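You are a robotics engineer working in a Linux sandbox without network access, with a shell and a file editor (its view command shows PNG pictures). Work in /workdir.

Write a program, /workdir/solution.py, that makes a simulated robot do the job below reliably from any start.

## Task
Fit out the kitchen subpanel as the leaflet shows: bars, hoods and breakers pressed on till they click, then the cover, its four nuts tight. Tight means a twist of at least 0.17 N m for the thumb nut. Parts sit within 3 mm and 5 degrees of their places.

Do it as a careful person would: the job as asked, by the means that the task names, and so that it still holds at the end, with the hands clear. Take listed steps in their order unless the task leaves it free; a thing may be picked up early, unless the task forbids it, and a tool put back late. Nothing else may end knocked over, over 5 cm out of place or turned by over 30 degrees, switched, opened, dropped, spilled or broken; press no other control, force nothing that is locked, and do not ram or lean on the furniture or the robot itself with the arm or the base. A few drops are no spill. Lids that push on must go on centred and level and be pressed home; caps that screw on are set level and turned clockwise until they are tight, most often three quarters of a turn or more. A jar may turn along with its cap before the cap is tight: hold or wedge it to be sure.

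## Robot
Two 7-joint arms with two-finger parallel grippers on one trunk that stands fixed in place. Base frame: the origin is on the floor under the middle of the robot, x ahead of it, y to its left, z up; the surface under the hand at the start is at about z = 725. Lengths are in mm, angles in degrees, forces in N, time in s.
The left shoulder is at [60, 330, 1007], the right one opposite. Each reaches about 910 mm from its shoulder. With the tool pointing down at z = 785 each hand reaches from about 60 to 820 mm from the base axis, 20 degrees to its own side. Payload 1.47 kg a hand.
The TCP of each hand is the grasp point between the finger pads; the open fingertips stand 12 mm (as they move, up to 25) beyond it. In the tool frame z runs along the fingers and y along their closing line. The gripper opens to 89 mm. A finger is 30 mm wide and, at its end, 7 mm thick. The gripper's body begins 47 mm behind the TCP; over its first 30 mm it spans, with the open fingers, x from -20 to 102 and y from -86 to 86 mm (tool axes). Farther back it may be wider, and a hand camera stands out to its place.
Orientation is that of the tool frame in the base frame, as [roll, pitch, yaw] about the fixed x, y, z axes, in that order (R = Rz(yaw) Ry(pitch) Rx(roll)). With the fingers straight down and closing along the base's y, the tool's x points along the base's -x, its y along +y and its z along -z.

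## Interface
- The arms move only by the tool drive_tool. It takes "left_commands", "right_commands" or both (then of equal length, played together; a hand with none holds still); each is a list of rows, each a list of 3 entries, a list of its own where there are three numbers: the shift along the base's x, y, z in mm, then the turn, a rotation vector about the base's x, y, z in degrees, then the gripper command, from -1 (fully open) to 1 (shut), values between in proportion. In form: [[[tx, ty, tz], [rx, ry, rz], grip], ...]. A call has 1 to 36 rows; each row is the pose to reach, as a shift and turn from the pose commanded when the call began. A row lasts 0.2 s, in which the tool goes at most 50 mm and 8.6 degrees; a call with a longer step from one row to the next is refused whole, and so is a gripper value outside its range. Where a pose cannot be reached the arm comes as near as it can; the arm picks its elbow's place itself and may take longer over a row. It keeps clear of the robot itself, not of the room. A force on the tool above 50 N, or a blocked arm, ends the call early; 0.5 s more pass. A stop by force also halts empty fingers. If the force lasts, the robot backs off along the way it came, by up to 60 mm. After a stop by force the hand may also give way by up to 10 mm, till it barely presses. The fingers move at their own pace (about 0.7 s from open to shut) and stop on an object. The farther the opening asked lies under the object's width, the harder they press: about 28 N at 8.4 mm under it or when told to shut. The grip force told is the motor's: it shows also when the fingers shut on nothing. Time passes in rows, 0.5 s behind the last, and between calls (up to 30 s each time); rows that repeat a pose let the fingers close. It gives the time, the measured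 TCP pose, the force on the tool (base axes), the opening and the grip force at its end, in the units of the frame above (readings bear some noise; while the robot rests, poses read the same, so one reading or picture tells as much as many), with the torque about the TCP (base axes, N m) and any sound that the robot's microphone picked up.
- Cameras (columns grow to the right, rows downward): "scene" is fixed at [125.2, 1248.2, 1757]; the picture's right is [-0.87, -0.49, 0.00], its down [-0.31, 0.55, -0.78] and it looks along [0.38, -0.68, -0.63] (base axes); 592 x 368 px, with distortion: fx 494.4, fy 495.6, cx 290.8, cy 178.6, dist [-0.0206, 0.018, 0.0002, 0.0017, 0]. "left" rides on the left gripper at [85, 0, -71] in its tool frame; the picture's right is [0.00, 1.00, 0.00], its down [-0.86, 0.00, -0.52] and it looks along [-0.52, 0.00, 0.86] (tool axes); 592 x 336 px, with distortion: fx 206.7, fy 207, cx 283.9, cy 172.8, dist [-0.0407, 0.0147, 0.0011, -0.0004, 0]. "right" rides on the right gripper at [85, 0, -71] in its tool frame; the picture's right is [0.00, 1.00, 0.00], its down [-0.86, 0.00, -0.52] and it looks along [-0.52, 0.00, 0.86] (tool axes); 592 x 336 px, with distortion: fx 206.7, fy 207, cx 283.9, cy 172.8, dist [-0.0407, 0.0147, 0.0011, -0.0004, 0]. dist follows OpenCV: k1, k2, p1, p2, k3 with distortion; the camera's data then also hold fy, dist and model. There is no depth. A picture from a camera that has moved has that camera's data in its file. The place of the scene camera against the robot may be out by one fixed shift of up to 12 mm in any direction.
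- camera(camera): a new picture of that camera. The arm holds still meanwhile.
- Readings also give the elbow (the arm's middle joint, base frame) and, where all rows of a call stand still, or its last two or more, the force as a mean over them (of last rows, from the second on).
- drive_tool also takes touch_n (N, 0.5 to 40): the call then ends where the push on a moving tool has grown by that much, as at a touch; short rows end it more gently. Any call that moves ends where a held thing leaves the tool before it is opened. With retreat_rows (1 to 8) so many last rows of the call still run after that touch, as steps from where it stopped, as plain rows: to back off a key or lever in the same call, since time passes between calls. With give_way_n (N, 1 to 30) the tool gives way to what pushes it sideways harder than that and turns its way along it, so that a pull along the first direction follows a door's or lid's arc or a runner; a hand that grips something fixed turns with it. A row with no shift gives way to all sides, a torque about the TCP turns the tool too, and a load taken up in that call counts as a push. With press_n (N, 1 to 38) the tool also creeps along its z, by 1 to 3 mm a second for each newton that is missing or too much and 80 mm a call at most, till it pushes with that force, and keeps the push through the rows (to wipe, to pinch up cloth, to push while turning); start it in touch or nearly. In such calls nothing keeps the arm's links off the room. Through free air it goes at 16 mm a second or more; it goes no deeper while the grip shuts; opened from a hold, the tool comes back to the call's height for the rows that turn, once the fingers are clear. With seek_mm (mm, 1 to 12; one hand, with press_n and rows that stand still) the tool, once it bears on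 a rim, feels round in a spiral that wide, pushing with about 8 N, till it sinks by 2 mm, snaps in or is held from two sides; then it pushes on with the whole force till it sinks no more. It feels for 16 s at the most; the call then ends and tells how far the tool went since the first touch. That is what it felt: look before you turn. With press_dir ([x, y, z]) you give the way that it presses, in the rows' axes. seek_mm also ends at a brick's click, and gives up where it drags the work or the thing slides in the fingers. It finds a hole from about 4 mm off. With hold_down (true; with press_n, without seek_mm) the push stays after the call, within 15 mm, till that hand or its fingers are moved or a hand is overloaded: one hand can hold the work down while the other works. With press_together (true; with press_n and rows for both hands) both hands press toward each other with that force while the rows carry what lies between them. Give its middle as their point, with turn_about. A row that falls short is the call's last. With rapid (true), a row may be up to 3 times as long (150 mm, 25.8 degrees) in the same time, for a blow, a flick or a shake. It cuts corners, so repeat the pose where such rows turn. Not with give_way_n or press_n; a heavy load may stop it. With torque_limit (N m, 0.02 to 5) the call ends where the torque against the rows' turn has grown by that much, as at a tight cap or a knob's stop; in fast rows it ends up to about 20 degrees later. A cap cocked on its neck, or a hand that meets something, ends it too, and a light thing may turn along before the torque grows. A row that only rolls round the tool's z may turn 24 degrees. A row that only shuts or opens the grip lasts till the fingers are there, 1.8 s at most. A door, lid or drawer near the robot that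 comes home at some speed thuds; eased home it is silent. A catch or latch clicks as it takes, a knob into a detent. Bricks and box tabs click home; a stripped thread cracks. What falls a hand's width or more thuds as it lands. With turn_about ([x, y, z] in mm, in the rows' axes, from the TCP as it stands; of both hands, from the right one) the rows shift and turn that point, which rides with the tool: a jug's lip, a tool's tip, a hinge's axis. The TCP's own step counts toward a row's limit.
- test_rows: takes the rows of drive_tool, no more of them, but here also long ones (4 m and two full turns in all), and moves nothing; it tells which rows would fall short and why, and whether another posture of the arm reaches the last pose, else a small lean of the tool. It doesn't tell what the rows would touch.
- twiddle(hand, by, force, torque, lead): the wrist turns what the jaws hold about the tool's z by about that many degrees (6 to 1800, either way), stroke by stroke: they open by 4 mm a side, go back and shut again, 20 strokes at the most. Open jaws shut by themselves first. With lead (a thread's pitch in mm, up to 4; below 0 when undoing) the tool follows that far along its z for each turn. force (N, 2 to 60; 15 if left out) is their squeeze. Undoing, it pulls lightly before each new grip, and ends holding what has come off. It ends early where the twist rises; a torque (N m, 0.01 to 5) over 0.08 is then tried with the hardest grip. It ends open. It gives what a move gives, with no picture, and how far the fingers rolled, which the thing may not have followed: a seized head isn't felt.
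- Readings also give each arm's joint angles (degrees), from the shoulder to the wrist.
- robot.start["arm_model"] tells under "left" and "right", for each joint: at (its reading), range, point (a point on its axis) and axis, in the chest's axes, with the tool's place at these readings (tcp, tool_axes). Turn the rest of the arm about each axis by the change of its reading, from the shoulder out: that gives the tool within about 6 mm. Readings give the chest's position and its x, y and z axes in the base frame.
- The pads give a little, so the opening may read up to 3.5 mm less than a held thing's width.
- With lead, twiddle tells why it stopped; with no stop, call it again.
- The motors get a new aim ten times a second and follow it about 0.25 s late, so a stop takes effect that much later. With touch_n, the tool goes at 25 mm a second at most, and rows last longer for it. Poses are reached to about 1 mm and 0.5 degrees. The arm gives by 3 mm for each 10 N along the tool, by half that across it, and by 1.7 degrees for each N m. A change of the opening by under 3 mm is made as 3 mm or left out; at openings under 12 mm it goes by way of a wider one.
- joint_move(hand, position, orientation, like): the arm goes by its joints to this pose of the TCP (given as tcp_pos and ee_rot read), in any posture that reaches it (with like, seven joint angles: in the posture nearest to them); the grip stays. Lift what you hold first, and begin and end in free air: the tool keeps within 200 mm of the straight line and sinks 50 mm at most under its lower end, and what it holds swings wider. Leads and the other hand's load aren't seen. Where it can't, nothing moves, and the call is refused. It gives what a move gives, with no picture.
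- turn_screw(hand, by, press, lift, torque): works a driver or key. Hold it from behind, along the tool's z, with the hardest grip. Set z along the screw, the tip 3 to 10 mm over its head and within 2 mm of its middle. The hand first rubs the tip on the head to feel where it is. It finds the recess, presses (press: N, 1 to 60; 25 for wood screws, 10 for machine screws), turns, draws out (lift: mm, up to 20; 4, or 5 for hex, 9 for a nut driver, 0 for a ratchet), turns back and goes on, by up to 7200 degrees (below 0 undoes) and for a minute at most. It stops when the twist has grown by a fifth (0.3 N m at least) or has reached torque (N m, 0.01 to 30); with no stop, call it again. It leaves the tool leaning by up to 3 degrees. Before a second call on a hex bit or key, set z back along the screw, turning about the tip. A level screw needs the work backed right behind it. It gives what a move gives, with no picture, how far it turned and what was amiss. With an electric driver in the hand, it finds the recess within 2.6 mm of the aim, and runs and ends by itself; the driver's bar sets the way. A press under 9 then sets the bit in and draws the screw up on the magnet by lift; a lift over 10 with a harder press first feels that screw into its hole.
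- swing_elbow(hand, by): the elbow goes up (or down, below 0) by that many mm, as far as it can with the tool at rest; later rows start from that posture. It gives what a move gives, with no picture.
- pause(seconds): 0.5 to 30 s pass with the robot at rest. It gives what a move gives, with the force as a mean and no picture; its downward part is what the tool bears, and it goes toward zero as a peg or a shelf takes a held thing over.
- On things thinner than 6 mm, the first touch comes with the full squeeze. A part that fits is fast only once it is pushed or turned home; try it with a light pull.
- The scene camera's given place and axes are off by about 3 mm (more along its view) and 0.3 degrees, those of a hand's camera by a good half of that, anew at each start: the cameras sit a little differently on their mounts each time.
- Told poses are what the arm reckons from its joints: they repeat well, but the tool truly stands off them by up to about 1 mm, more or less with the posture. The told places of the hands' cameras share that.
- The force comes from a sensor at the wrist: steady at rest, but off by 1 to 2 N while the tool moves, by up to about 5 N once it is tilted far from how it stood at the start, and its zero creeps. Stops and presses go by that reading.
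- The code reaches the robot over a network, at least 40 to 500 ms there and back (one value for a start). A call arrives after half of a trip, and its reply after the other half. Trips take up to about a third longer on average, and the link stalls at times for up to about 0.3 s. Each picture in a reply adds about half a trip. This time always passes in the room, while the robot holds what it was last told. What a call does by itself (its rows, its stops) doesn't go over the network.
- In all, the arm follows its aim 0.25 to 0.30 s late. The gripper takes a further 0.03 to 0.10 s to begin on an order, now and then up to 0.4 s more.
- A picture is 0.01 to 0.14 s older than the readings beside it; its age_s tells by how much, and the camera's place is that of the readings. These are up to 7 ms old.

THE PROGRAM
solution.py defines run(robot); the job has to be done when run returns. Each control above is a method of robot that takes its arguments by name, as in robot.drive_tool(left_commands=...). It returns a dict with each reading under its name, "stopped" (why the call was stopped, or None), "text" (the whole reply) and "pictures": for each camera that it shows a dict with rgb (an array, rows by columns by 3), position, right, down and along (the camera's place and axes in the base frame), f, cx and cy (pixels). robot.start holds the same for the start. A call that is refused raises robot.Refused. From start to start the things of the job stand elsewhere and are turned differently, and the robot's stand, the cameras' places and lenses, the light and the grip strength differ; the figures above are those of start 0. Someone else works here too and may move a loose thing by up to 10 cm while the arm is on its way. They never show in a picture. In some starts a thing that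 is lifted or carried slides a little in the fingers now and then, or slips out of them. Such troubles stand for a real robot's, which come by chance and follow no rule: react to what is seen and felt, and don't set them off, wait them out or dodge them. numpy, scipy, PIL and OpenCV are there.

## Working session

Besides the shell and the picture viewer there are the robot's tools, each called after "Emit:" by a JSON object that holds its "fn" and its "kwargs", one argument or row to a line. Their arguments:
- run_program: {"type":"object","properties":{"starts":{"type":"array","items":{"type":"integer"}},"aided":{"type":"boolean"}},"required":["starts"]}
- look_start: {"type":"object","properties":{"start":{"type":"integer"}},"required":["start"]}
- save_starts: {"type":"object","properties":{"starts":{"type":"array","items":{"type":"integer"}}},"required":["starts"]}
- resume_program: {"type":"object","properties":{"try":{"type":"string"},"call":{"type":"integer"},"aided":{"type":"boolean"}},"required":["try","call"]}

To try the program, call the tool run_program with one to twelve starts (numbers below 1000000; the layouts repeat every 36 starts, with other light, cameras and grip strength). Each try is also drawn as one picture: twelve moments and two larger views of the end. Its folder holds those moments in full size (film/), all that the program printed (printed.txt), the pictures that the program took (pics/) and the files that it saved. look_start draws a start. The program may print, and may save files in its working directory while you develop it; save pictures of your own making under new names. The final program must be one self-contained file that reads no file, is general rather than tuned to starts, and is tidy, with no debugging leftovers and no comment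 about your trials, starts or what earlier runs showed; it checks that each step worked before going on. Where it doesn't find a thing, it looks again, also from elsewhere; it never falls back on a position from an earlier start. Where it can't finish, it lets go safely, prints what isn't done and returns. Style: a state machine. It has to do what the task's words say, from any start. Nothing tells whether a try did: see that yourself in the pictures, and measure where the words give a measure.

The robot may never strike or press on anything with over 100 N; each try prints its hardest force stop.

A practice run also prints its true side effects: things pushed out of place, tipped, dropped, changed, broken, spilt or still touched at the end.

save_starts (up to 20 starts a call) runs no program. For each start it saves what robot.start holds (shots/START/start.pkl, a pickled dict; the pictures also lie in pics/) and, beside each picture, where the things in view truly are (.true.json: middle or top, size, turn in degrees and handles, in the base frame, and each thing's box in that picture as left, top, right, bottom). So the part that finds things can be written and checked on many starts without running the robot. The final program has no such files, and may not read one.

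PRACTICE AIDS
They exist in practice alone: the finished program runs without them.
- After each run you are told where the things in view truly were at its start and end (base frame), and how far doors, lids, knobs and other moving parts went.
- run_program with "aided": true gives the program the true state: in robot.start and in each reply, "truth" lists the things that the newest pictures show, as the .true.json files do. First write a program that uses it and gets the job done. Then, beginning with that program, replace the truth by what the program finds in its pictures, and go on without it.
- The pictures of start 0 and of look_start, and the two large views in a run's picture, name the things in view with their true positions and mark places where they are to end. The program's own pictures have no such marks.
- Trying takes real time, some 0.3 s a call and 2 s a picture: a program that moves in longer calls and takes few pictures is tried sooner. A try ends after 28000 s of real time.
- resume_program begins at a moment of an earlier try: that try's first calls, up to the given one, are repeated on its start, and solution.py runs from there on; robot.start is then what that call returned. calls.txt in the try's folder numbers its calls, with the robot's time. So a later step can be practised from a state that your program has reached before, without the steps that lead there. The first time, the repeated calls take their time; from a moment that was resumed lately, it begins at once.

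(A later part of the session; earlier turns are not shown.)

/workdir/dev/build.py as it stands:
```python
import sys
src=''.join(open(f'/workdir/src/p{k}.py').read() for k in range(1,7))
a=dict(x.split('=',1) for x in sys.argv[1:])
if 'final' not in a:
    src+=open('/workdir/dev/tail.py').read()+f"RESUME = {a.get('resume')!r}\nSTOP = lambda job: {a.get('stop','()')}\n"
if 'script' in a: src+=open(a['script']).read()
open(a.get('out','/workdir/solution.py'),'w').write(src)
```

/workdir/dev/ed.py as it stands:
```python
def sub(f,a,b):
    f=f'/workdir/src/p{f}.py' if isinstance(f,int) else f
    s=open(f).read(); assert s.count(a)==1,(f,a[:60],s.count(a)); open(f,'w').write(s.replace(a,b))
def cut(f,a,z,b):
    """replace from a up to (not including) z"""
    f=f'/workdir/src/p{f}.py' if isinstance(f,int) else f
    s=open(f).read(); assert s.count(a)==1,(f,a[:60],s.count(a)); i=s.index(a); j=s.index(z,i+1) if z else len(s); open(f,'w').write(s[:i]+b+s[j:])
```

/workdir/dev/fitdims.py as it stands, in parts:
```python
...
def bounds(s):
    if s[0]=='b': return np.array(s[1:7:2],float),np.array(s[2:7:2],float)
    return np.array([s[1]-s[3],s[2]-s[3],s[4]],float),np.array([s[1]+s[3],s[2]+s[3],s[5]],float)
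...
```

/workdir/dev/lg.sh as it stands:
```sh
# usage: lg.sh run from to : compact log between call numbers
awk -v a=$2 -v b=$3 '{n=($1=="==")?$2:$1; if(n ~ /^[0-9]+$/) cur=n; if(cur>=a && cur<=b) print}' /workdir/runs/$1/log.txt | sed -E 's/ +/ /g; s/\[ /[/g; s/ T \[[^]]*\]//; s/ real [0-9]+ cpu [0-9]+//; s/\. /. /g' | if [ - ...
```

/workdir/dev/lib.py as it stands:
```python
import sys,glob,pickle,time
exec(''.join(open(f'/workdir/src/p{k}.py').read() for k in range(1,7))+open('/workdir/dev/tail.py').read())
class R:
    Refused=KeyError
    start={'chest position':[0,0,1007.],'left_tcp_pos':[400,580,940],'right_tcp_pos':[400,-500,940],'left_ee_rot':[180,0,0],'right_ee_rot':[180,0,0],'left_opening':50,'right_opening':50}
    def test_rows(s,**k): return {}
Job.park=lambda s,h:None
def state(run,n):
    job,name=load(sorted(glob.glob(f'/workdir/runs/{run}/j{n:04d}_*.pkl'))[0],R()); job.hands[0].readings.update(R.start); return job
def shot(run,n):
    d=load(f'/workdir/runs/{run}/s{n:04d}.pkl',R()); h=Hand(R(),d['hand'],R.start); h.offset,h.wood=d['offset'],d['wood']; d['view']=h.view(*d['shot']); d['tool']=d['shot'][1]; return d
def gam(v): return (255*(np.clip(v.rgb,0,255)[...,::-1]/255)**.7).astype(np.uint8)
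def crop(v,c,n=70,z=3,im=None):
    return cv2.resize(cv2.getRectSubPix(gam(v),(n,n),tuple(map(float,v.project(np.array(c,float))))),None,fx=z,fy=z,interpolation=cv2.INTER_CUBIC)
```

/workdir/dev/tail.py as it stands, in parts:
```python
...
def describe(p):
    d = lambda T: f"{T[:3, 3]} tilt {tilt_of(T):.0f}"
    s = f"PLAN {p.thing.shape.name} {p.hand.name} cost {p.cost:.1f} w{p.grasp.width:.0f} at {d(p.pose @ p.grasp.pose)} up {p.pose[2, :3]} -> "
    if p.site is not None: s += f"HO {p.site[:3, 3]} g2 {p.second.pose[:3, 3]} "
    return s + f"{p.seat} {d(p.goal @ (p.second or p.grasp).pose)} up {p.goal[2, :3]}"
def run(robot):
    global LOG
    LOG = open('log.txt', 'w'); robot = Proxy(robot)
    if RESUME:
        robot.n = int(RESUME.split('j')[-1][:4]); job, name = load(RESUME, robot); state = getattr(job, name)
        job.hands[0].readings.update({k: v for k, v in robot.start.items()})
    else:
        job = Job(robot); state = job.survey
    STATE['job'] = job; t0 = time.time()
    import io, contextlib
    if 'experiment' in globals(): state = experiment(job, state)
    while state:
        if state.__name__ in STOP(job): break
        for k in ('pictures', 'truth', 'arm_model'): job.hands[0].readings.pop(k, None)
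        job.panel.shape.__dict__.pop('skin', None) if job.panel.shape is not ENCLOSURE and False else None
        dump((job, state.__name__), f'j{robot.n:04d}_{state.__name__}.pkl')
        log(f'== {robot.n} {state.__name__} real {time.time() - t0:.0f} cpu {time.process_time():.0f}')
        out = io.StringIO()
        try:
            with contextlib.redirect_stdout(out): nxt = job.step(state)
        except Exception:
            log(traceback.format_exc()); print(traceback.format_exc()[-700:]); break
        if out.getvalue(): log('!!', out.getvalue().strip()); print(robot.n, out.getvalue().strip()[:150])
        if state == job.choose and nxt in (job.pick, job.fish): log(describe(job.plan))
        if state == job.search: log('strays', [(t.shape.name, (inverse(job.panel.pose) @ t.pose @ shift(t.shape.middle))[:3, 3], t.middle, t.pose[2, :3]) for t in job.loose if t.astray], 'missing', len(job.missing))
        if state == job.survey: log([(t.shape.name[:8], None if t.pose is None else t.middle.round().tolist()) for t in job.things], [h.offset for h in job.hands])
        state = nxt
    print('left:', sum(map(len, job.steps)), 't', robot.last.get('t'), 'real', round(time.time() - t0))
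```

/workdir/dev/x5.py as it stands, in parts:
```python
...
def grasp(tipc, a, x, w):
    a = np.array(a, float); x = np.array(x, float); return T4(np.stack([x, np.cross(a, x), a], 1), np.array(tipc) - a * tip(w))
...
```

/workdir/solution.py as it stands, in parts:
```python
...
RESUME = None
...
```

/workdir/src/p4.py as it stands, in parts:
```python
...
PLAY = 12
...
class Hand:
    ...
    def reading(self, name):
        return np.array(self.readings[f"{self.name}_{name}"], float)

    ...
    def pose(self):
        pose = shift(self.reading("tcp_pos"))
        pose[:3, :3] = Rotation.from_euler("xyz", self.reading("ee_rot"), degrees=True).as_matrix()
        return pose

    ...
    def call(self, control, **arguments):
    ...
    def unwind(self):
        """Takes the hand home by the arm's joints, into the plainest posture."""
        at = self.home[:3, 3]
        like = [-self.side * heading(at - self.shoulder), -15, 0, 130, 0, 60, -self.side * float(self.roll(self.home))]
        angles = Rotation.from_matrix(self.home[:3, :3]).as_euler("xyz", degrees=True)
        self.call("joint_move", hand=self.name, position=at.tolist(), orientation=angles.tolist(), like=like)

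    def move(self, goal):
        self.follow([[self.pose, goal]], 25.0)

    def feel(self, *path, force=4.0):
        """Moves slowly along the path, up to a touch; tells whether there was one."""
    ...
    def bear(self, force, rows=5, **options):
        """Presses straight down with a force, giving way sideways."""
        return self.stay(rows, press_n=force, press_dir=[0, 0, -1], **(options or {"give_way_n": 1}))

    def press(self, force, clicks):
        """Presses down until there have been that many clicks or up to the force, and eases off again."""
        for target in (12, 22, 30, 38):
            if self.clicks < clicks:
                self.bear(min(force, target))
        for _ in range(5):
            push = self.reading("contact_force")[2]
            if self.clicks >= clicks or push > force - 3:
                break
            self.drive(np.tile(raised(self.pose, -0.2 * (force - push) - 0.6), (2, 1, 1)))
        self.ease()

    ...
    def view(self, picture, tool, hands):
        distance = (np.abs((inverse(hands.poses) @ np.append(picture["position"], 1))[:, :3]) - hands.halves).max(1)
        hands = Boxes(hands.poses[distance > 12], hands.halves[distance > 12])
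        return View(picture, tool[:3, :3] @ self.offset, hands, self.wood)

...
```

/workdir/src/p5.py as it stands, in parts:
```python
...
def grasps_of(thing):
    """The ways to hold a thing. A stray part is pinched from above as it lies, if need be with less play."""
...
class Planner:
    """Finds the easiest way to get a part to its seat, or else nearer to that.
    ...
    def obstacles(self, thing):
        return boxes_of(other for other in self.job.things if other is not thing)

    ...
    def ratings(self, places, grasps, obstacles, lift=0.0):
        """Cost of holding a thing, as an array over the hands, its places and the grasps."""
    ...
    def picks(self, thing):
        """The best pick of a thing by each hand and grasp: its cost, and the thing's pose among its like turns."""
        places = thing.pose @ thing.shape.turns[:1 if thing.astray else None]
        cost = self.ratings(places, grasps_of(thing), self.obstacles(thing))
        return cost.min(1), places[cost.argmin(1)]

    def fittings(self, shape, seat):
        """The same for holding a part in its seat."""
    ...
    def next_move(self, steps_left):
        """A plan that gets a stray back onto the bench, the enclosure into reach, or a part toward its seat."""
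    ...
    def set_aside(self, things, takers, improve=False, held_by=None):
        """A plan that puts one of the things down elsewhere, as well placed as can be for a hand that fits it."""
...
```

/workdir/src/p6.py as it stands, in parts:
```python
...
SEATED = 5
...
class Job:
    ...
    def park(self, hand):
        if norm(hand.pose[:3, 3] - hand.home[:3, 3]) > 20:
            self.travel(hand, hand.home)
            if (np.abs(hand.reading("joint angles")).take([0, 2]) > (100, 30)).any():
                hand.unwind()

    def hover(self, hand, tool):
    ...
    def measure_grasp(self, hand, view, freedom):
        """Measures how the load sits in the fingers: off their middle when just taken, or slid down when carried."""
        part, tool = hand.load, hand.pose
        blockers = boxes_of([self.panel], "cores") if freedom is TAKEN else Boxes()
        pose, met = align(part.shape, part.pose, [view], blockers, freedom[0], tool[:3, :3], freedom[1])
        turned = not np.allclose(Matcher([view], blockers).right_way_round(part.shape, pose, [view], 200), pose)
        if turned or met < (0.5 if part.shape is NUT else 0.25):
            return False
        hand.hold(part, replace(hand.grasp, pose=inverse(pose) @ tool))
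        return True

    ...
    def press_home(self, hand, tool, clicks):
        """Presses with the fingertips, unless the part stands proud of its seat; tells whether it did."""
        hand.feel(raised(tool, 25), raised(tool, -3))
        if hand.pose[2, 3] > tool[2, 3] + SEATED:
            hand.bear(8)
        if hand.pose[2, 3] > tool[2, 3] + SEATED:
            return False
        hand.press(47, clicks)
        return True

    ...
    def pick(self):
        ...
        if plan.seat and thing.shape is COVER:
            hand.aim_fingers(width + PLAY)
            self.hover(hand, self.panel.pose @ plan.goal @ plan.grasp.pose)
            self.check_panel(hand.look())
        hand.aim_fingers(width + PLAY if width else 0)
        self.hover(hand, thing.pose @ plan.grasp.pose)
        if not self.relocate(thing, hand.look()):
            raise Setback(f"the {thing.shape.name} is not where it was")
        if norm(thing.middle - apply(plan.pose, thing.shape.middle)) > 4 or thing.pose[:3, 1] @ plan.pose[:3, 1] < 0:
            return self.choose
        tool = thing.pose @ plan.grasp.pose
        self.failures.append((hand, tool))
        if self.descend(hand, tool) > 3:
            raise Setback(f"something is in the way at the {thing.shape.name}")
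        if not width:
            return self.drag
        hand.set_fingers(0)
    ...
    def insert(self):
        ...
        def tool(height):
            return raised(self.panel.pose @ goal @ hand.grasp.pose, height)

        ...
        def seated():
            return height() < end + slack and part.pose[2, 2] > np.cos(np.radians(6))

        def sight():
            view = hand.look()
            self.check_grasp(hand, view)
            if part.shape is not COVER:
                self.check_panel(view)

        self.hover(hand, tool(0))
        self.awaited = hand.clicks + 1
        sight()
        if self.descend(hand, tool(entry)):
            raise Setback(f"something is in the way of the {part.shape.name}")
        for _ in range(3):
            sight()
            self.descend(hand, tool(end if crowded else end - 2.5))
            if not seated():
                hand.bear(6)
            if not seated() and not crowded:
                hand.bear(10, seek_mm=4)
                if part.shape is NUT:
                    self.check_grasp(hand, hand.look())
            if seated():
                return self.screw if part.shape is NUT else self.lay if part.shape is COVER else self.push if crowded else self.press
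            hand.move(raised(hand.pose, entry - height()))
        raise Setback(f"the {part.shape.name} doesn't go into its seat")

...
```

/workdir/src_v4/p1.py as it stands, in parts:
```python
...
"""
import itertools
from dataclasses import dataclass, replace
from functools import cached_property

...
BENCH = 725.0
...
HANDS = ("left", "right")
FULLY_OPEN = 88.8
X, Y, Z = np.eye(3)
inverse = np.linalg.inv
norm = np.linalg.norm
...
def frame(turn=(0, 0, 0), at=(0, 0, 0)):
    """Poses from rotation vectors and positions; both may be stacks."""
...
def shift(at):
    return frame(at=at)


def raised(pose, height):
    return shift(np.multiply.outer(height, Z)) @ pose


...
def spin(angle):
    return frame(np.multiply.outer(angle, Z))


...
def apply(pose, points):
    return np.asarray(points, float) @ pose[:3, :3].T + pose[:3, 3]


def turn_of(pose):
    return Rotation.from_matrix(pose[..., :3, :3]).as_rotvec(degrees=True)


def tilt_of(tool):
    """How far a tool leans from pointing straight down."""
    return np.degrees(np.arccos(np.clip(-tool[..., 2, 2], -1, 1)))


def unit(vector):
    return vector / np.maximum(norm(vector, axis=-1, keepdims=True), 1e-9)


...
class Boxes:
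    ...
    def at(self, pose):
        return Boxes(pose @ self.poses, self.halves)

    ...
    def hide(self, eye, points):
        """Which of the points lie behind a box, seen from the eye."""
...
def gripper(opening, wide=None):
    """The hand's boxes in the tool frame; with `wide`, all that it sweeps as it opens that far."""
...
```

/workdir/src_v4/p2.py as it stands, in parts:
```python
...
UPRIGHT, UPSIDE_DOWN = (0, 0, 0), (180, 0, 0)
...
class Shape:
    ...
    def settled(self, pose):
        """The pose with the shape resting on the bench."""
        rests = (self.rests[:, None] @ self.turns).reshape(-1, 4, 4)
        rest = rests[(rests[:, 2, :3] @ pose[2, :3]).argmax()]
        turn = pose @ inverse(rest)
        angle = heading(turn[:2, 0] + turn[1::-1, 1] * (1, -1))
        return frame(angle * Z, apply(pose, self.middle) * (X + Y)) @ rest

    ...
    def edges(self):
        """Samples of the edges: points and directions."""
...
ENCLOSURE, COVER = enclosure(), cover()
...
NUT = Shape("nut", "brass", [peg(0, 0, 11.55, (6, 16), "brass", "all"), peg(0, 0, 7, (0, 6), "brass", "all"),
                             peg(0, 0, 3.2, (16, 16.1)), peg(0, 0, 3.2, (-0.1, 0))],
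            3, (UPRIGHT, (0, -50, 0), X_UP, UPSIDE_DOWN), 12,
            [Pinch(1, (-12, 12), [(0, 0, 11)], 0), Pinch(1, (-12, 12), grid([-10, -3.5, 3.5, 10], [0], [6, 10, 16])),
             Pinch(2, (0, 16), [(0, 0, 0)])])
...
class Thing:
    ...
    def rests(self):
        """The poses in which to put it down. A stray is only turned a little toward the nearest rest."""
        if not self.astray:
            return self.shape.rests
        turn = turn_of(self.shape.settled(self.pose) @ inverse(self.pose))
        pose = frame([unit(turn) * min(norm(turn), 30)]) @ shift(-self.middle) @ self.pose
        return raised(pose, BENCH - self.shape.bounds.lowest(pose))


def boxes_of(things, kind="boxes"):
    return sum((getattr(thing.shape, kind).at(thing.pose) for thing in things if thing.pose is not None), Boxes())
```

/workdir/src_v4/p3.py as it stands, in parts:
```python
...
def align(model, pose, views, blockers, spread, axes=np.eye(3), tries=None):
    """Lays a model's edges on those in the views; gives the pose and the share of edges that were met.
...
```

View /workdir/v/m.png

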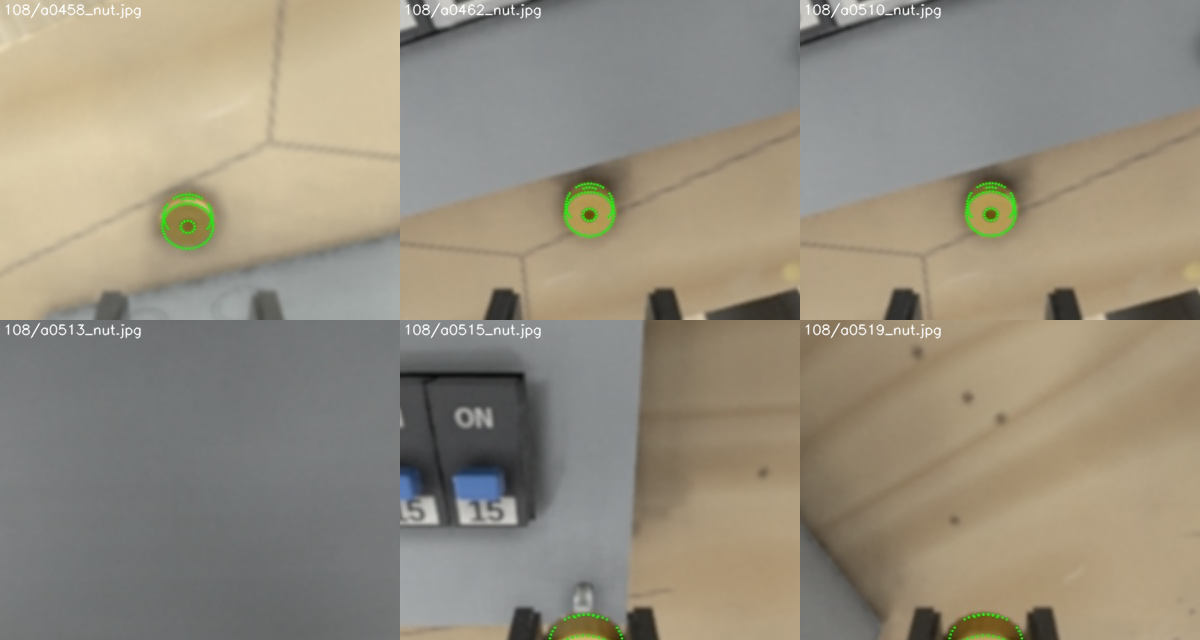

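```bash
cd /workdir; export OMP_NUM_THREADS=1 OPENBLAS_NUM_THREADS=1; cat > /tmp/t.py <<'EOF'
exec(open('/workdir/dev/lib.py').read())
job=state('025_start108',613); th=job.loose[0]; print(th.middle, th.pose[2], job.area)
P=Planner(job); later=[s for st in job.steps for _,s in st]
fit_cost,goals=P.fittings(NUT,later[0]); print(fit_cost.min(1))
takers=[h for h,c in zip(job.hands,fit_cost.min(1)) if c<fit_cost.min()+4]
pc,poses=P.picks(th); print('picks',np.isfinite(pc).sum(1),pc.min(1))
grasps=NUT.grasps
ends = th.rests @ np.array([grasp.pose for grasp in grasps])[:, None]
lowest = np.array([gripper(grasp.width, grasp.width + PLAY).lowest(end) for grasp, end in zip(grasps, ends)])
falls = np.maximum(BENCH + 2.5 - lowest, 0)
fc=np.where((falls < 16) & (tilt_of(ends) < 62), falls, np.inf)
for r in range(4):
    ok=np.isfinite(pc.min(0))&np.isfinite(fc[:,r]); print(r,ok.sum(), [(grasps[k].width,round(pc[:,k].min(),1),round(float(tilt_of(th.pose@grasps[k].pose))),round(fc[k,r],1),round(float(tilt_of(ends[k,r])))) for k in np.flatnonzero(ok)[:8]])
print('improve',P.set_aside([th],takers,True))
print(describe(P.next_move(job.steps)))
print([ (round(float(tilt_of(th.pose@g.pose)))) for g,c in zip(grasps,pc.min(0)) if np.isfinite(c)])
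EOF
python3 /tmp/t.py 2>&1 | cut -c1-700; grep "test " runs/025_start108/log.txt | head -5 | cut -c1-250
```

```text
[552.4 -66.5 733. ] [ -0.  -0.  -1. 741.] [[ 414.4 -346.8]
 [ 900.1  765.6]]
[4.2 inf]
picks [28 28] [4.7 4.7]
0 0 []
1 0 []
2 0 []
3 28 [(np.int64(24), np.float64(5.6), 15, np.float64(0.2), 15), (np.int64(24), np.float64(5.3), 0, np.float64(0.0), 0), (np.int64(24), np.float64(5.6), 15, np.float64(0.2), 15), (np.int64(24), np.float64(5.3), 0, np.float64(0.0), 0), (np.int64(24), np.float64(5.8), 15, np.float64(0.4), 15), (np.int64(24), np.float64(5.8), 15, np.float64(0.4), 15), (np.int64(24), np.float64(5.2), 0, np.float64(0.0), 0), (np.int64(24), np.float64(5.2), 0, np.float64(0.0), 0)]
improve Plan(cost=np.float64(45.35908819572197), thing=Thing(shape=<__main__.Shape object at 0x7fb30a2f8250>, pose=array([[  0. ,  -1. ,   0. , 552.4],
       [ -1. ,  -0. ,   0. , -66.5],
       [ -0. ,  -0. ,  -1. , 741. ],
       [  0. ,   0. ,   0. ,   1. ]]), astray=False), hand=<__main__.Hand object at 0x7fb31e678b90>, pose=array([[  0.9,   0.5,   0. , 552.4],
       [  0.5,  -0.9,   0. , -66.5],
       [  0. ,   0. ,  -1. , 741. ],
       [  0. ,   0. ,   0. ,   1. ]]), grasp=Grasp(pose=array([[  1. ,   0. ,   0. ,   3.5],
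       [  0. ,   1. ,   0. ,   0. ],
       [  0. ,   0. ,   1. , -12.9],
       [  0. ,   0. ,   0. ,   1. ]]), width=np.int64(24), cost=np.float64(4.594950937914129), fits=np.False_), goal=array([[  0.9,   0.5,   0. , 520.7],
       [  0.5,  -0.9,  -0. , -40.5],
       [  0. ,   0. ,  -1. , 741. ],
       [  0. ,   0. ,   0. ,   1. ]]), seat=None, site=None, second=None)
PLAN nut right cost 45.4 w24 at [555.4 -64.6 753.9] tilt 0 up [ 0.  0. -1.] -> None [523.8 -38.8 753.9] tilt 0 up [ 0.  0. -1.]
[15, 0, 15, 0, 15, 15, 0, 0, 15, 0, 15, 0, 0, 0, 15, 0, 15, 0, 0, 0, 15, 0, 15, 0, 15, 15, 0, 0]
```

```bash
cd /workdir; bash dev/lg.sh 025_start110 278 287 "" 200; bash dev/lg.sh 025_start110 432 448 q 230; grep -n "pop" runs/025_start110/log.txt | cut -c1-200; echo; bash dev/lg.sh 025_start117 398 424 "" 200
```

```text
== 279 pick
280 t628 r drive13 [667.1 -119.9 836.5] F [0.6 0.9 0.8] o 87.6 
 align a0281_single met 0.93 moved [-1.5 -1.4 -0.3] [-0. 0. 0.] err yaw 73.79 
282 t633 r drive18 {T4.0} [666.4 -123.2 753.8] F [0.6 0.8 0.9] o 87.6 
283 t635 r drive1 [665.9 -122.6 754. ] F [0.3 0.5 0.8] o 8.0 
284 t636 r drive1 [666.2 -122.6 754. ] F [0.7 0.7 0.8] o 88.4 
!! Setback in pick: the fingers missed the single breaker
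== 284 recover
285 t638 r drive5 [666.7 -122.9 837.6] F [0.7 0.6 0.8] o 88.4 
== 285 survey
286 t640 l joint0 [400. 580.2 940.1] F [0.1 0.3 0.4] o 56.4 
287 t642 r joint0 [399.7 -500.1 940.2] F [0.6 0.7 1.2] o 88.4 
433 t968 l drive12 [576.7 207.2 993.8] F [-2. -1.5 0.3] o 56.4 q [5, 28, -11, 80, 40, 99, 51] 
434 t970 l drive4 [552.9 165.5 942.4] F [-2.3 -1.4 0.9] o 56.4 q [9, 25, -9, 92, 41, 88, 49] 
 align a0435_single met 0.75 moved [0.5 0.5 -1.5] [0.1 -2.3 0.1] err yaw -119.23 
436 t974 l drive13 {T4.0} [532.8 129.7 901.1] F [-2.5 -1.3 0.6] o 56.4 q [11, 26, -7, 99, 44, 82, 47] 
437 t976 l drive1 [532.7 130. 900.8] F [-2.5 -1.6 0.7] o 44.0 q [11, 26, -7, 99, 44, 82, 47] 
438 t977 r drive1 [510.2 91.9 863.7] F [0.6 0.8 0.4] o 88.4 q [2, 30, 32, 124, -39, -12, 7] 
 align a0439_single met 0.65 moved [-0.1 -0. 0.3] [-0. -0.1 -0. ] err yaw -119.19 
440 t980 r drive6 [471.4 24.3 942.6] F [0.7 0.8 0.4] o 88.4 q [-50, 25, 81, 138, -46, 0, 8] 
== 440 insert
441 t984 r drive15 [400.2 -500.7 939.6] F [0.5 0.4 0.5] o 88.4 q [-128, 45, 114, 134, -42, 73, 8] 
442 REFUSED joint_move it found no way there; nothing moved
!! Setback in insert: it found no way there; nothing moved
== 442 recover
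443 t986 l drive1 [532.5 130. 900.9] F [-2.4 -1.7 0.8] o 44.0 q [11, 26, -7, 99, 44, 82, 47] 
== 444 put_down
445 t990 l drive15 [498. -88.7 893.1] F [0.3 -0.1 0.6] o 44.0 q [43, 29, 0, 88, 0, 61, 13] 
 align a0446_single met 0.74 moved [0.3 -0.3 0.7] [-0. 0.1 0. ] err yaw 149.76 
447 t996 l drive22 {T4.0} [497.8 -87.2 796.6] F [0. 0.3 1.1] o 44.0 q [42, 37, 1, 93, -1, 49, 14] TOUCH22
448 t998 l drive1 [497.9 -87.2 796.6] F [0.4 -0.1 1. ] o 56.4 q [42, 37, 1, 93, -1, 49, 14] 
387:334 t745 l drive14 {'touch_n': 4.0} [686.5 205.  821.8] F [0.5 0.5 0.6] T [-0.01, 0.05, 0.01] o 44.0 q [16, 42, -6, 81, 3, 57, 98] heard: pop | stopped in row 14 (left hand): the force on the tool

399 t785 l drive19 [456.7 -114.3 992.2] F [0.6 -0.5 -0.8] o 56.4 
400 t786 l drive4 [482.2 -158. 941.7] F [0.7 -0.7 -0.7] o 56.4 
 align a0401_single met 0.76 moved [1. -0.3 1.2] [-0.1 -0.8 -0.2] err yaw -59.67 
402 t790 l drive13 {T4.0} [504.1 -194.8 897.8] F [0.7 -0.7 -0.7] o 56.4 
403 t792 l drive1 [504. -194.6 899. ] F [0.3 -0.3 -0.4] o 44.0 
404 t793 r drive1 [524.9 -229.5 872.2] F [-1.2 -0.5 0.2] o 88.4 
 align a0405_single met 0.75 moved [-0.4 0.7 0.3] [0.1 0. -0. ] err yaw -59.95 
406 t796 r drive6 [563.9 -297.1 950.1] F [-1.4 -0.4 0.1] o 88.4 
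== 406 insert
407 t799 r drive11 [400.1 -500. 939.9] F [-0.2 0. -0.2] o 88.4 
408 t802 l drive14 [616.4 86.4 897.1] F [0.2 -0.8 -1.2] o 44.0 
 align a0409_single met 0.69 moved [-0.5 0.2 0.1] [0. 0.2 -0. ] err yaw -87.46 
 align a0409_enclosure met 0.61 moved [0.1 0.2 -0.5] [0. -0. 0.1] err yaw -87.74 
410 t806 l drive4 {T4.0} [616.5 86.4 880.9] F [0.5 -0.8 -1.3] o 44.0 
 align a0411_single met 0.72 moved [0.1 0.2 0.6] [0. 0.2 -0. ] err yaw -87.95 
 align a0411_enclosure met 0.62 moved [-0.2 -0.4 -0.3] [0. -0. 0.] err yaw -87.72 
412 t808 l drive11 {T4.0} [617.3 86.2 860.3] F [0.5 0. -1.7] o 44.0 TOUCH6
413 t810 l drive5 {P6 G1} [616.8 86.3 846.1] F [0.6 -0.3 -1.4] o 44.0 
414 t811 l drive3 [616.9 87.1 882. ] F [0.3 -0.5 -1.4] o 44.0 
 align a0415_single met 0.69 moved [-0. -0.2 0.5] [-0. 0.2 0. ] err yaw -87.66 
 align a0415_enclosure met 0.60 moved [0.1 0.1 -0.3] [0. -0. -0.1] err yaw -87.80 
416 t813 l drive12 {T4.0} [617.8 84.4 874.7] F [0.5 -0.8 0.1] o 44.0 TOUCH4
417 t815 l drive5 {P6 G1} [617.3 84.8 874.6] F [-0.2 -0.2 5.5] o 44.0 
418 t816 l drive2 [616.3 85.6 877.9] F [0.6 -0.8 -1.6] o 44.0 
 align a0419_single met 0.68 moved [0. 0.2 -0.5] [0. -0.2 0. ] err yaw -87.57 
 align a0419_enclosure met 0.58 moved [-0.2 -0.1 -0. ] [0. -0. 0.] err yaw -87.77 
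420 t818 l drive11 {T4.0} [617.4 86.2 858.2] F [0.4 0.6 -1.3] o 44.0 TOUCH7
421 t820 l drive5 {P6 G1} [617.1 86.4 843.8] F [0.7 -0.1 -1.5] o 44.0 
422 t822 l drive3 [617.1 86.3 882.3] F [0.5 -0.8 -1.6] o 44.0 
!! Setback in insert: the single breaker doesn't go into its seat
== 422 recover
423 t823 l drive1 [617. 86.3 881.8] F [0.3 -0.6 -1.5] o 44.0 
424 t824 l drive2 [617.3 85.9 897.6] F [0.3 -0.6 -1.5] o 44.0 
```

```bash
cd /workdir; cat > /tmp/e.py <<'EOF'
from ed import *
cut(2,'''        """The poses in which to put it down. A stray''','''

def boxes_of''','''        """The poses in which to put it down.

        A stray is only turned a little toward the nearest rest. A nut that lies upside down can't be taken
        with much lean, so it is let go on the edge of its rim, from where it tips onto its side.
        """
        if self.astray:
            turn = turn_of(self.shape.settled(self.pose) @ inverse(self.pose))
            poses = frame([unit(turn) * min(norm(turn), 30)]) @ shift(-self.middle) @ self.pose
        elif self.shape is NUT and self.pose[2, 2] < -0.9:
            poses = frame([(0, -105, 0), UPSIDE_DOWN]) @ shift(-self.shape.middle)
        else:
            return self.shape.rests
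        return raised(poses, BENCH - self.shape.bounds.lowest(poses))
''')
sub(1,'''FULLY_OPEN = 88.8
''','''FULLY_OPEN = 88.8
CAMERA = np.array([85.0, 0, -71, 1])
''')
sub(5,'''        cost = self.ratings(places, grasps_of(thing), self.obstacles(thing))
        return cost.min(1), places[cost.argmin(1)]
''','''        grasps = grasps_of(thing)
        cost = self.ratings(places, grasps, self.obstacles(thing))
        cameras = (places[:, None] @ np.array([grasp.pose for grasp in grasps]) @ CAMERA)[..., :3]
        cost += 2 * ENCLOSURE.bounds.at(self.panel.pose).hide(thing.middle, cameras.reshape(-1, 3)).reshape(cost.shape[1:])
        return cost.min(1), places[cost.argmin(1)]
''')
sub(6,'''        pose, met = align(part.shape, part.pose, [view], blockers, freedom[0]''','''        if blockers.hide(view.eye, apply(part.pose, part.shape.edges[0])).mean() > 0.5:
            return False
        pose, met = align(part.shape, part.pose, [view], blockers, freedom[0]''')
sub(6,'''thing.shape.middle)) > 4 or''','''thing.shape.middle)) > 7 or''')
sub(4,'''        """Takes the hand home by the arm's joints, into the plainest posture."""''','''        """Takes the hand home by the arm's joints, into the plainest posture; tells whether there was a way."""''')
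sub(4,'''        self.call("joint_move", hand=self.name, position=at.tolist(), orientation=angles.tolist(), like=like)
''','''        try:
            self.call("joint_move", hand=self.name, position=at.tolist(), orientation=angles.tolist(), like=like)
        except self.robot.Refused:
            return False
        return True
''')
sub(6,'''            if (np.abs(hand.reading("joint angles")).take([0, 2]) > (100, 30)).any():
                hand.unwind()
''','''        if (np.abs(hand.reading("joint angles")).take([0, 2]) > (100, 30)).any():
            hand.unwind()
''')
sub(4,'''    def press(self, force, clicks):''','''    def sinks(self, force):
        """Bears down for a moment; tells whether the tool has got any deeper."""
        before = self.pose[2, 3]
        self.bear(force)
        return self.pose[2, 3] < before - 3

    def press(self, force, clicks):''')
sub(6,'''            if not seated():
                hand.bear(6)
''','''            while not seated() and hand.sinks(6):
                pass
''')
sub(6,'''        for _ in range(3):
            sight()''','''        for _ in range(5):
            sight()''')
sub(6,'''        if hand.pose[2, 3] > tool[2, 3] + SEATED:
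            hand.bear(8)
        if hand.pose[2, 3] > tool[2, 3] + SEATED:
            return False
''','''        while hand.pose[2, 3] > tool[2, 3] + SEATED:
            if not hand.sinks(8):
                return False
''')
EOF
PYTHONPATH=dev python3 /tmp/e.py; export OMP_NUM_THREADS=1 OPENBLAS_NUM_THREADS=1; cat > /tmp/t.py <<'EOF'
exec(open('/workdir/dev/lib.py').read())
job=state('025_start108',613); th=job.loose[0]
for k in range(4):
    p=Planner(job).next_move(job.steps); print(describe(p))
    if p.seat: break
    th.pose=NUT.settled(p.goal)
for r in (1,2):
    th.pose=shift((560,-80,0))@spin(40)@NUT.rests[r]; print(describe(Planner(job).next_move(job.steps)))
EOF
python3 /tmp/t.py; bash dev/lg.sh 025_start110 449 456 q 200 | grep joint; grep -h "joint0" runs/025_*/log.txt | sed -E 's/.* (l|r) joint0.* q /\1 /' | awk '{print $1, int($2/10)}' | tr -d '[' | sort | uniq -c | head; grep -h "joint0" runs/025_*/log.txt | sed -E 's/.* (l|r) joint0.* q /\1 /' | sort | uniq -c | sort -rn | head -30
```

```text
PLAN nut left cost 44.6 w24 at [554.  -65.5 755.2] tilt 15 up [ 0.  0. -1.] -> None [499.8 -40.5 752.9] tilt 60 up [ 1.   0.  -0.3]
PLAN nut right cost 12.2 w24 at [529.2 -40.5 756.8] tilt 15 up [1. 0. 0.] -> None [515.1 -43.8 756.4] tilt 25 up [0.8 0.  0.6]
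PLAN nut right cost 7.1 w24 at [529.6 -35.4 758.8] tilt 5 up [0.8 0.  0.6] -> None [520.7 -51.8 755.8] tilt 45 up [0. 0. 1.]
PLAN nut left cost 7.2 w24 at [520.7 -40.5 753.9] tilt 0 up [0. 0. 1.] -> (-143, 88, 65.5) [725.1 336.8 819.4] tilt 0 up [0. 0. 1.]
PLAN nut right cost 6.3 w24 at [550.6 -87.9 757.5] tilt 20 up [0.8 0.  0.6] -> None [488.5 -76.  756.6] tilt 30 up [0. 0. 1.]
PLAN nut right cost 12.3 w24 at [553.6 -85.4 756.8] tilt 15 up [1. 0. 0.] -> None [506.4 -57.2 756.4] tilt 25 up [0.8 0.  0.6]
450 t1003 l joint0 [400. 580. 939.8] F [0.3 -0.4 0.8] o 56.4 q [-41, -7, 4, 129, 0, 57, -37] 
451 t1007 r joint0 [400.2 -500.4 939.9] F [0.6 0.6 0.5] o 88.4 q [-23, -15, -2, 137, 0, 57, -26] 
     77 l 0
     93 r 0
     25 r [-24, -15, -2, 137, 0, 57, -26] 
     12 r [-23, -15, -2, 137, 0, 57, -26] 
     12 r [-23, -15, -2, 137, 0, 57, -25] 
     10 r [-24, -15, -2, 137, 0, 57, -25] 
     10 l [-41, -7, 4, 129, 0, 57, -36] 
      9 l [-41, -7, 5, 129, 0, 57, -36] 
      7 l [-42, -7, 5, 129, 0, 57, -36] 
      7 l [-41, -7, 5, 129, 0, 57, -37] 
      5 r [-24, -15, -2, 137, 0, 58, -25] 
      5 l [-42, -7, 6, 129, 1, 57, -37] 
      5 l [-42, -7, 6, 129, 0, 57, -37] 
      5 l [-42, -7, 5, 129, 1, 57, -37] 
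      5 l [-41, -7, 4, 129, 0, 57, -37] 
      4 r [-24, -15, -2, 137, 0, 58, -26] 
      4 l [-42, -7, 6, 129, 0, 57, -36] 
      3 r [-24, -15, -1, 137, 0, 57, -25] 
      3 r [-23, -15, -2, 137, -1, 58, -25] 
      3 r [-23, -15, -2, 137, -1, 57, -25] 
      3 l [-40, -7, 4, 129, 0, 57, -36] 
      2 r [-24, -15, -1, 137, 0, 57, -26] 
      2 r [-23, -15, -3, 137, 0, 57, -25] 
      2 r [-22, -15, -3, 137, -1, 57, -25] 
      2 l [-43, -7, 7, 129, 1, 57, -37] 
      2 l [-42, -7, 5, 129, 0, 57, -37] 
      1 r [-25, -15, 0, 137, 0, 57, -26] 
      1 r [-25, -15, -1, 137, 0, 57, -26] 
      1 r [-24, -15, -1, 137, 0, 58, -26] 
      1 r [-23, -15, -3, 137, -1, 58, -25] 
      1 r [-23, -15, -3, 137, -1, 57, -25] 
      1 r [-23, -15, -2, 137, 0, 58, -25] 
```

```bash
cd /workdir; cat > /tmp/e.py <<'EOF'
from ed import *
sub(4,'''into the plainest posture; tells whether there was a way."""''','''into the plainest posture, if there is a way."""''')
sub(4,'''        try:
            self.call("joint_move", hand=self.name, position=at.tolist(), orientation=angles.tolist(), like=like)
        except self.robot.Refused:
            return False
        return True
''','''        with suppress(self.robot.Refused):
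            self.call("joint_move", hand=self.name, position=at.tolist(), orientation=angles.tolist(), like=like)
''')
sub(1,'''import itertools
''','''import itertools
from contextlib import suppress
''')
sub('dev/tail.py','''    if RESUME:
''','''    if RESUME and robot.start.get('t', 0) > 1:
''')
EOF
PYTHONPATH=dev python3 /tmp/e.py; ls runs/025_start108/j05[89]* runs/025_start108/j06[01]*; sed -n '586,592p;611,616p' runs/025_start108/calls.txt | cut -c1-120; python3 dev/build.py resume=/workdir/runs/025_start108/j0613_choose.pkl
```

```text
runs/025_start108/j0580_pick.pkl
runs/025_start108/j0585_insert.pkl
runs/025_start108/j0586_recover.pkl
runs/025_start108/j0589_survey.pkl
runs/025_start108/j0613_choose.pkl
runs/025_start108/j0616_pick.pkl
586 1781.3 s drive_tool
587 1782.5 s drive_tool
588 1784.0 s drive_tool
589 1785.3 s drive_tool
590 1788.6 s joint_move
591 1790.1 s joint_move
592 1792.3 s drive_tool
611 1824.6 s camera
612 1827.4 s drive_tool
613 1827.8 s camera
614 1837.3 s drive_tool
615 1840.1 s joint_move
616 1841.2 s test_rows
```

Emit:
{"fn": "resume_program", "kwargs": {
  "try": "025_start108",
  "call": 613
}}

```text
start 108: the program ran to its end; ended at 2255 s after 131 calls; force stops 0; side effects: none; picture: runs/026_start108/film.png
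truly, at the start (base frame, mm): subpanel enclosure middle [675.0, 187.0, 764.0], turned -96.0 degrees; panel cover middle [687.0, 593.0, 739.0], turned 83.0 degrees; neutral bar middle [486.0, 90.0, 734.0], turned -106.0 degrees; ground bar middle [504.0, 284.0, 736.0], turned -89.0 degrees; lug hood middle [490.0, 489.0, 734.0], turned -96.0 degrees; lug hood middle [580.0, -51.0, 734.0], turned -47.0 degrees; double breaker middle [464.0, -88.0, 750.0], turned -1.0 degrees; ground fault breaker middle [599.0, -120.0, 737.0], turned -56.0 degrees; single breaker middle [583.0, -315.0, 737.0], turned -45.0 degrees; single breaker middle [506.0, -208.0, 737.0], turned 123.0 degrees; ground fault breaker middle [856.0, -110.0, 737.0], turned -131.0 degrees; single breaker middle [744.0, -118.0, 737.0], turned 51.0 degrees; single breaker middle [706.0, -306.0, 737.0], turned -112.0 degrees; thumb nut middle [471.0, 369.0, 733.0], turned 62.0 degrees; thumb nut middle [519.0, 203.0, 733.0], turned -52.0 degrees; thumb nut middle [451.0, 240.0, 733.0], turned 57.0 degrees
truly, at the end (base frame, mm): subpanel enclosure middle [627.0, 199.0, 764.0], turned -94.0 degrees; panel cover middle [627.0, 199.0, 802.0], turned -94.0 degrees; double breaker middle [596.0, 254.0, 775.0], turned -94.0 degrees; ground fault breaker middle [594.0, 216.0, 775.0], turned -94.0 degrees; single breaker middle [590.0, 166.0, 775.0], turned -94.0 degrees; single breaker middle [586.0, 115.0, 775.0], turned -94.0 degrees; ground fault breaker middle [588.0, 140.0, 775.0], turned -94.0 degrees; single breaker middle [584.0, 90.0, 775.0], turned -94.0 degrees; single breaker middle [592.0, 191.0, 775.0], turned -94.0 degrees; thumb nut middle [550.0, 348.0, 798.0], turned 31.0 degrees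; thumb nut middle [529.0, 63.0, 798.0], turned -79.0 degrees; thumb nut middle [704.0, 50.0, 798.0], turned 30.0 degrees; thumb nut middle [726.0, 335.0, 798.0], turned 6.0 degrees
744 The subpanel is fitted out.
left: 0 t 2254.7 real 439
```

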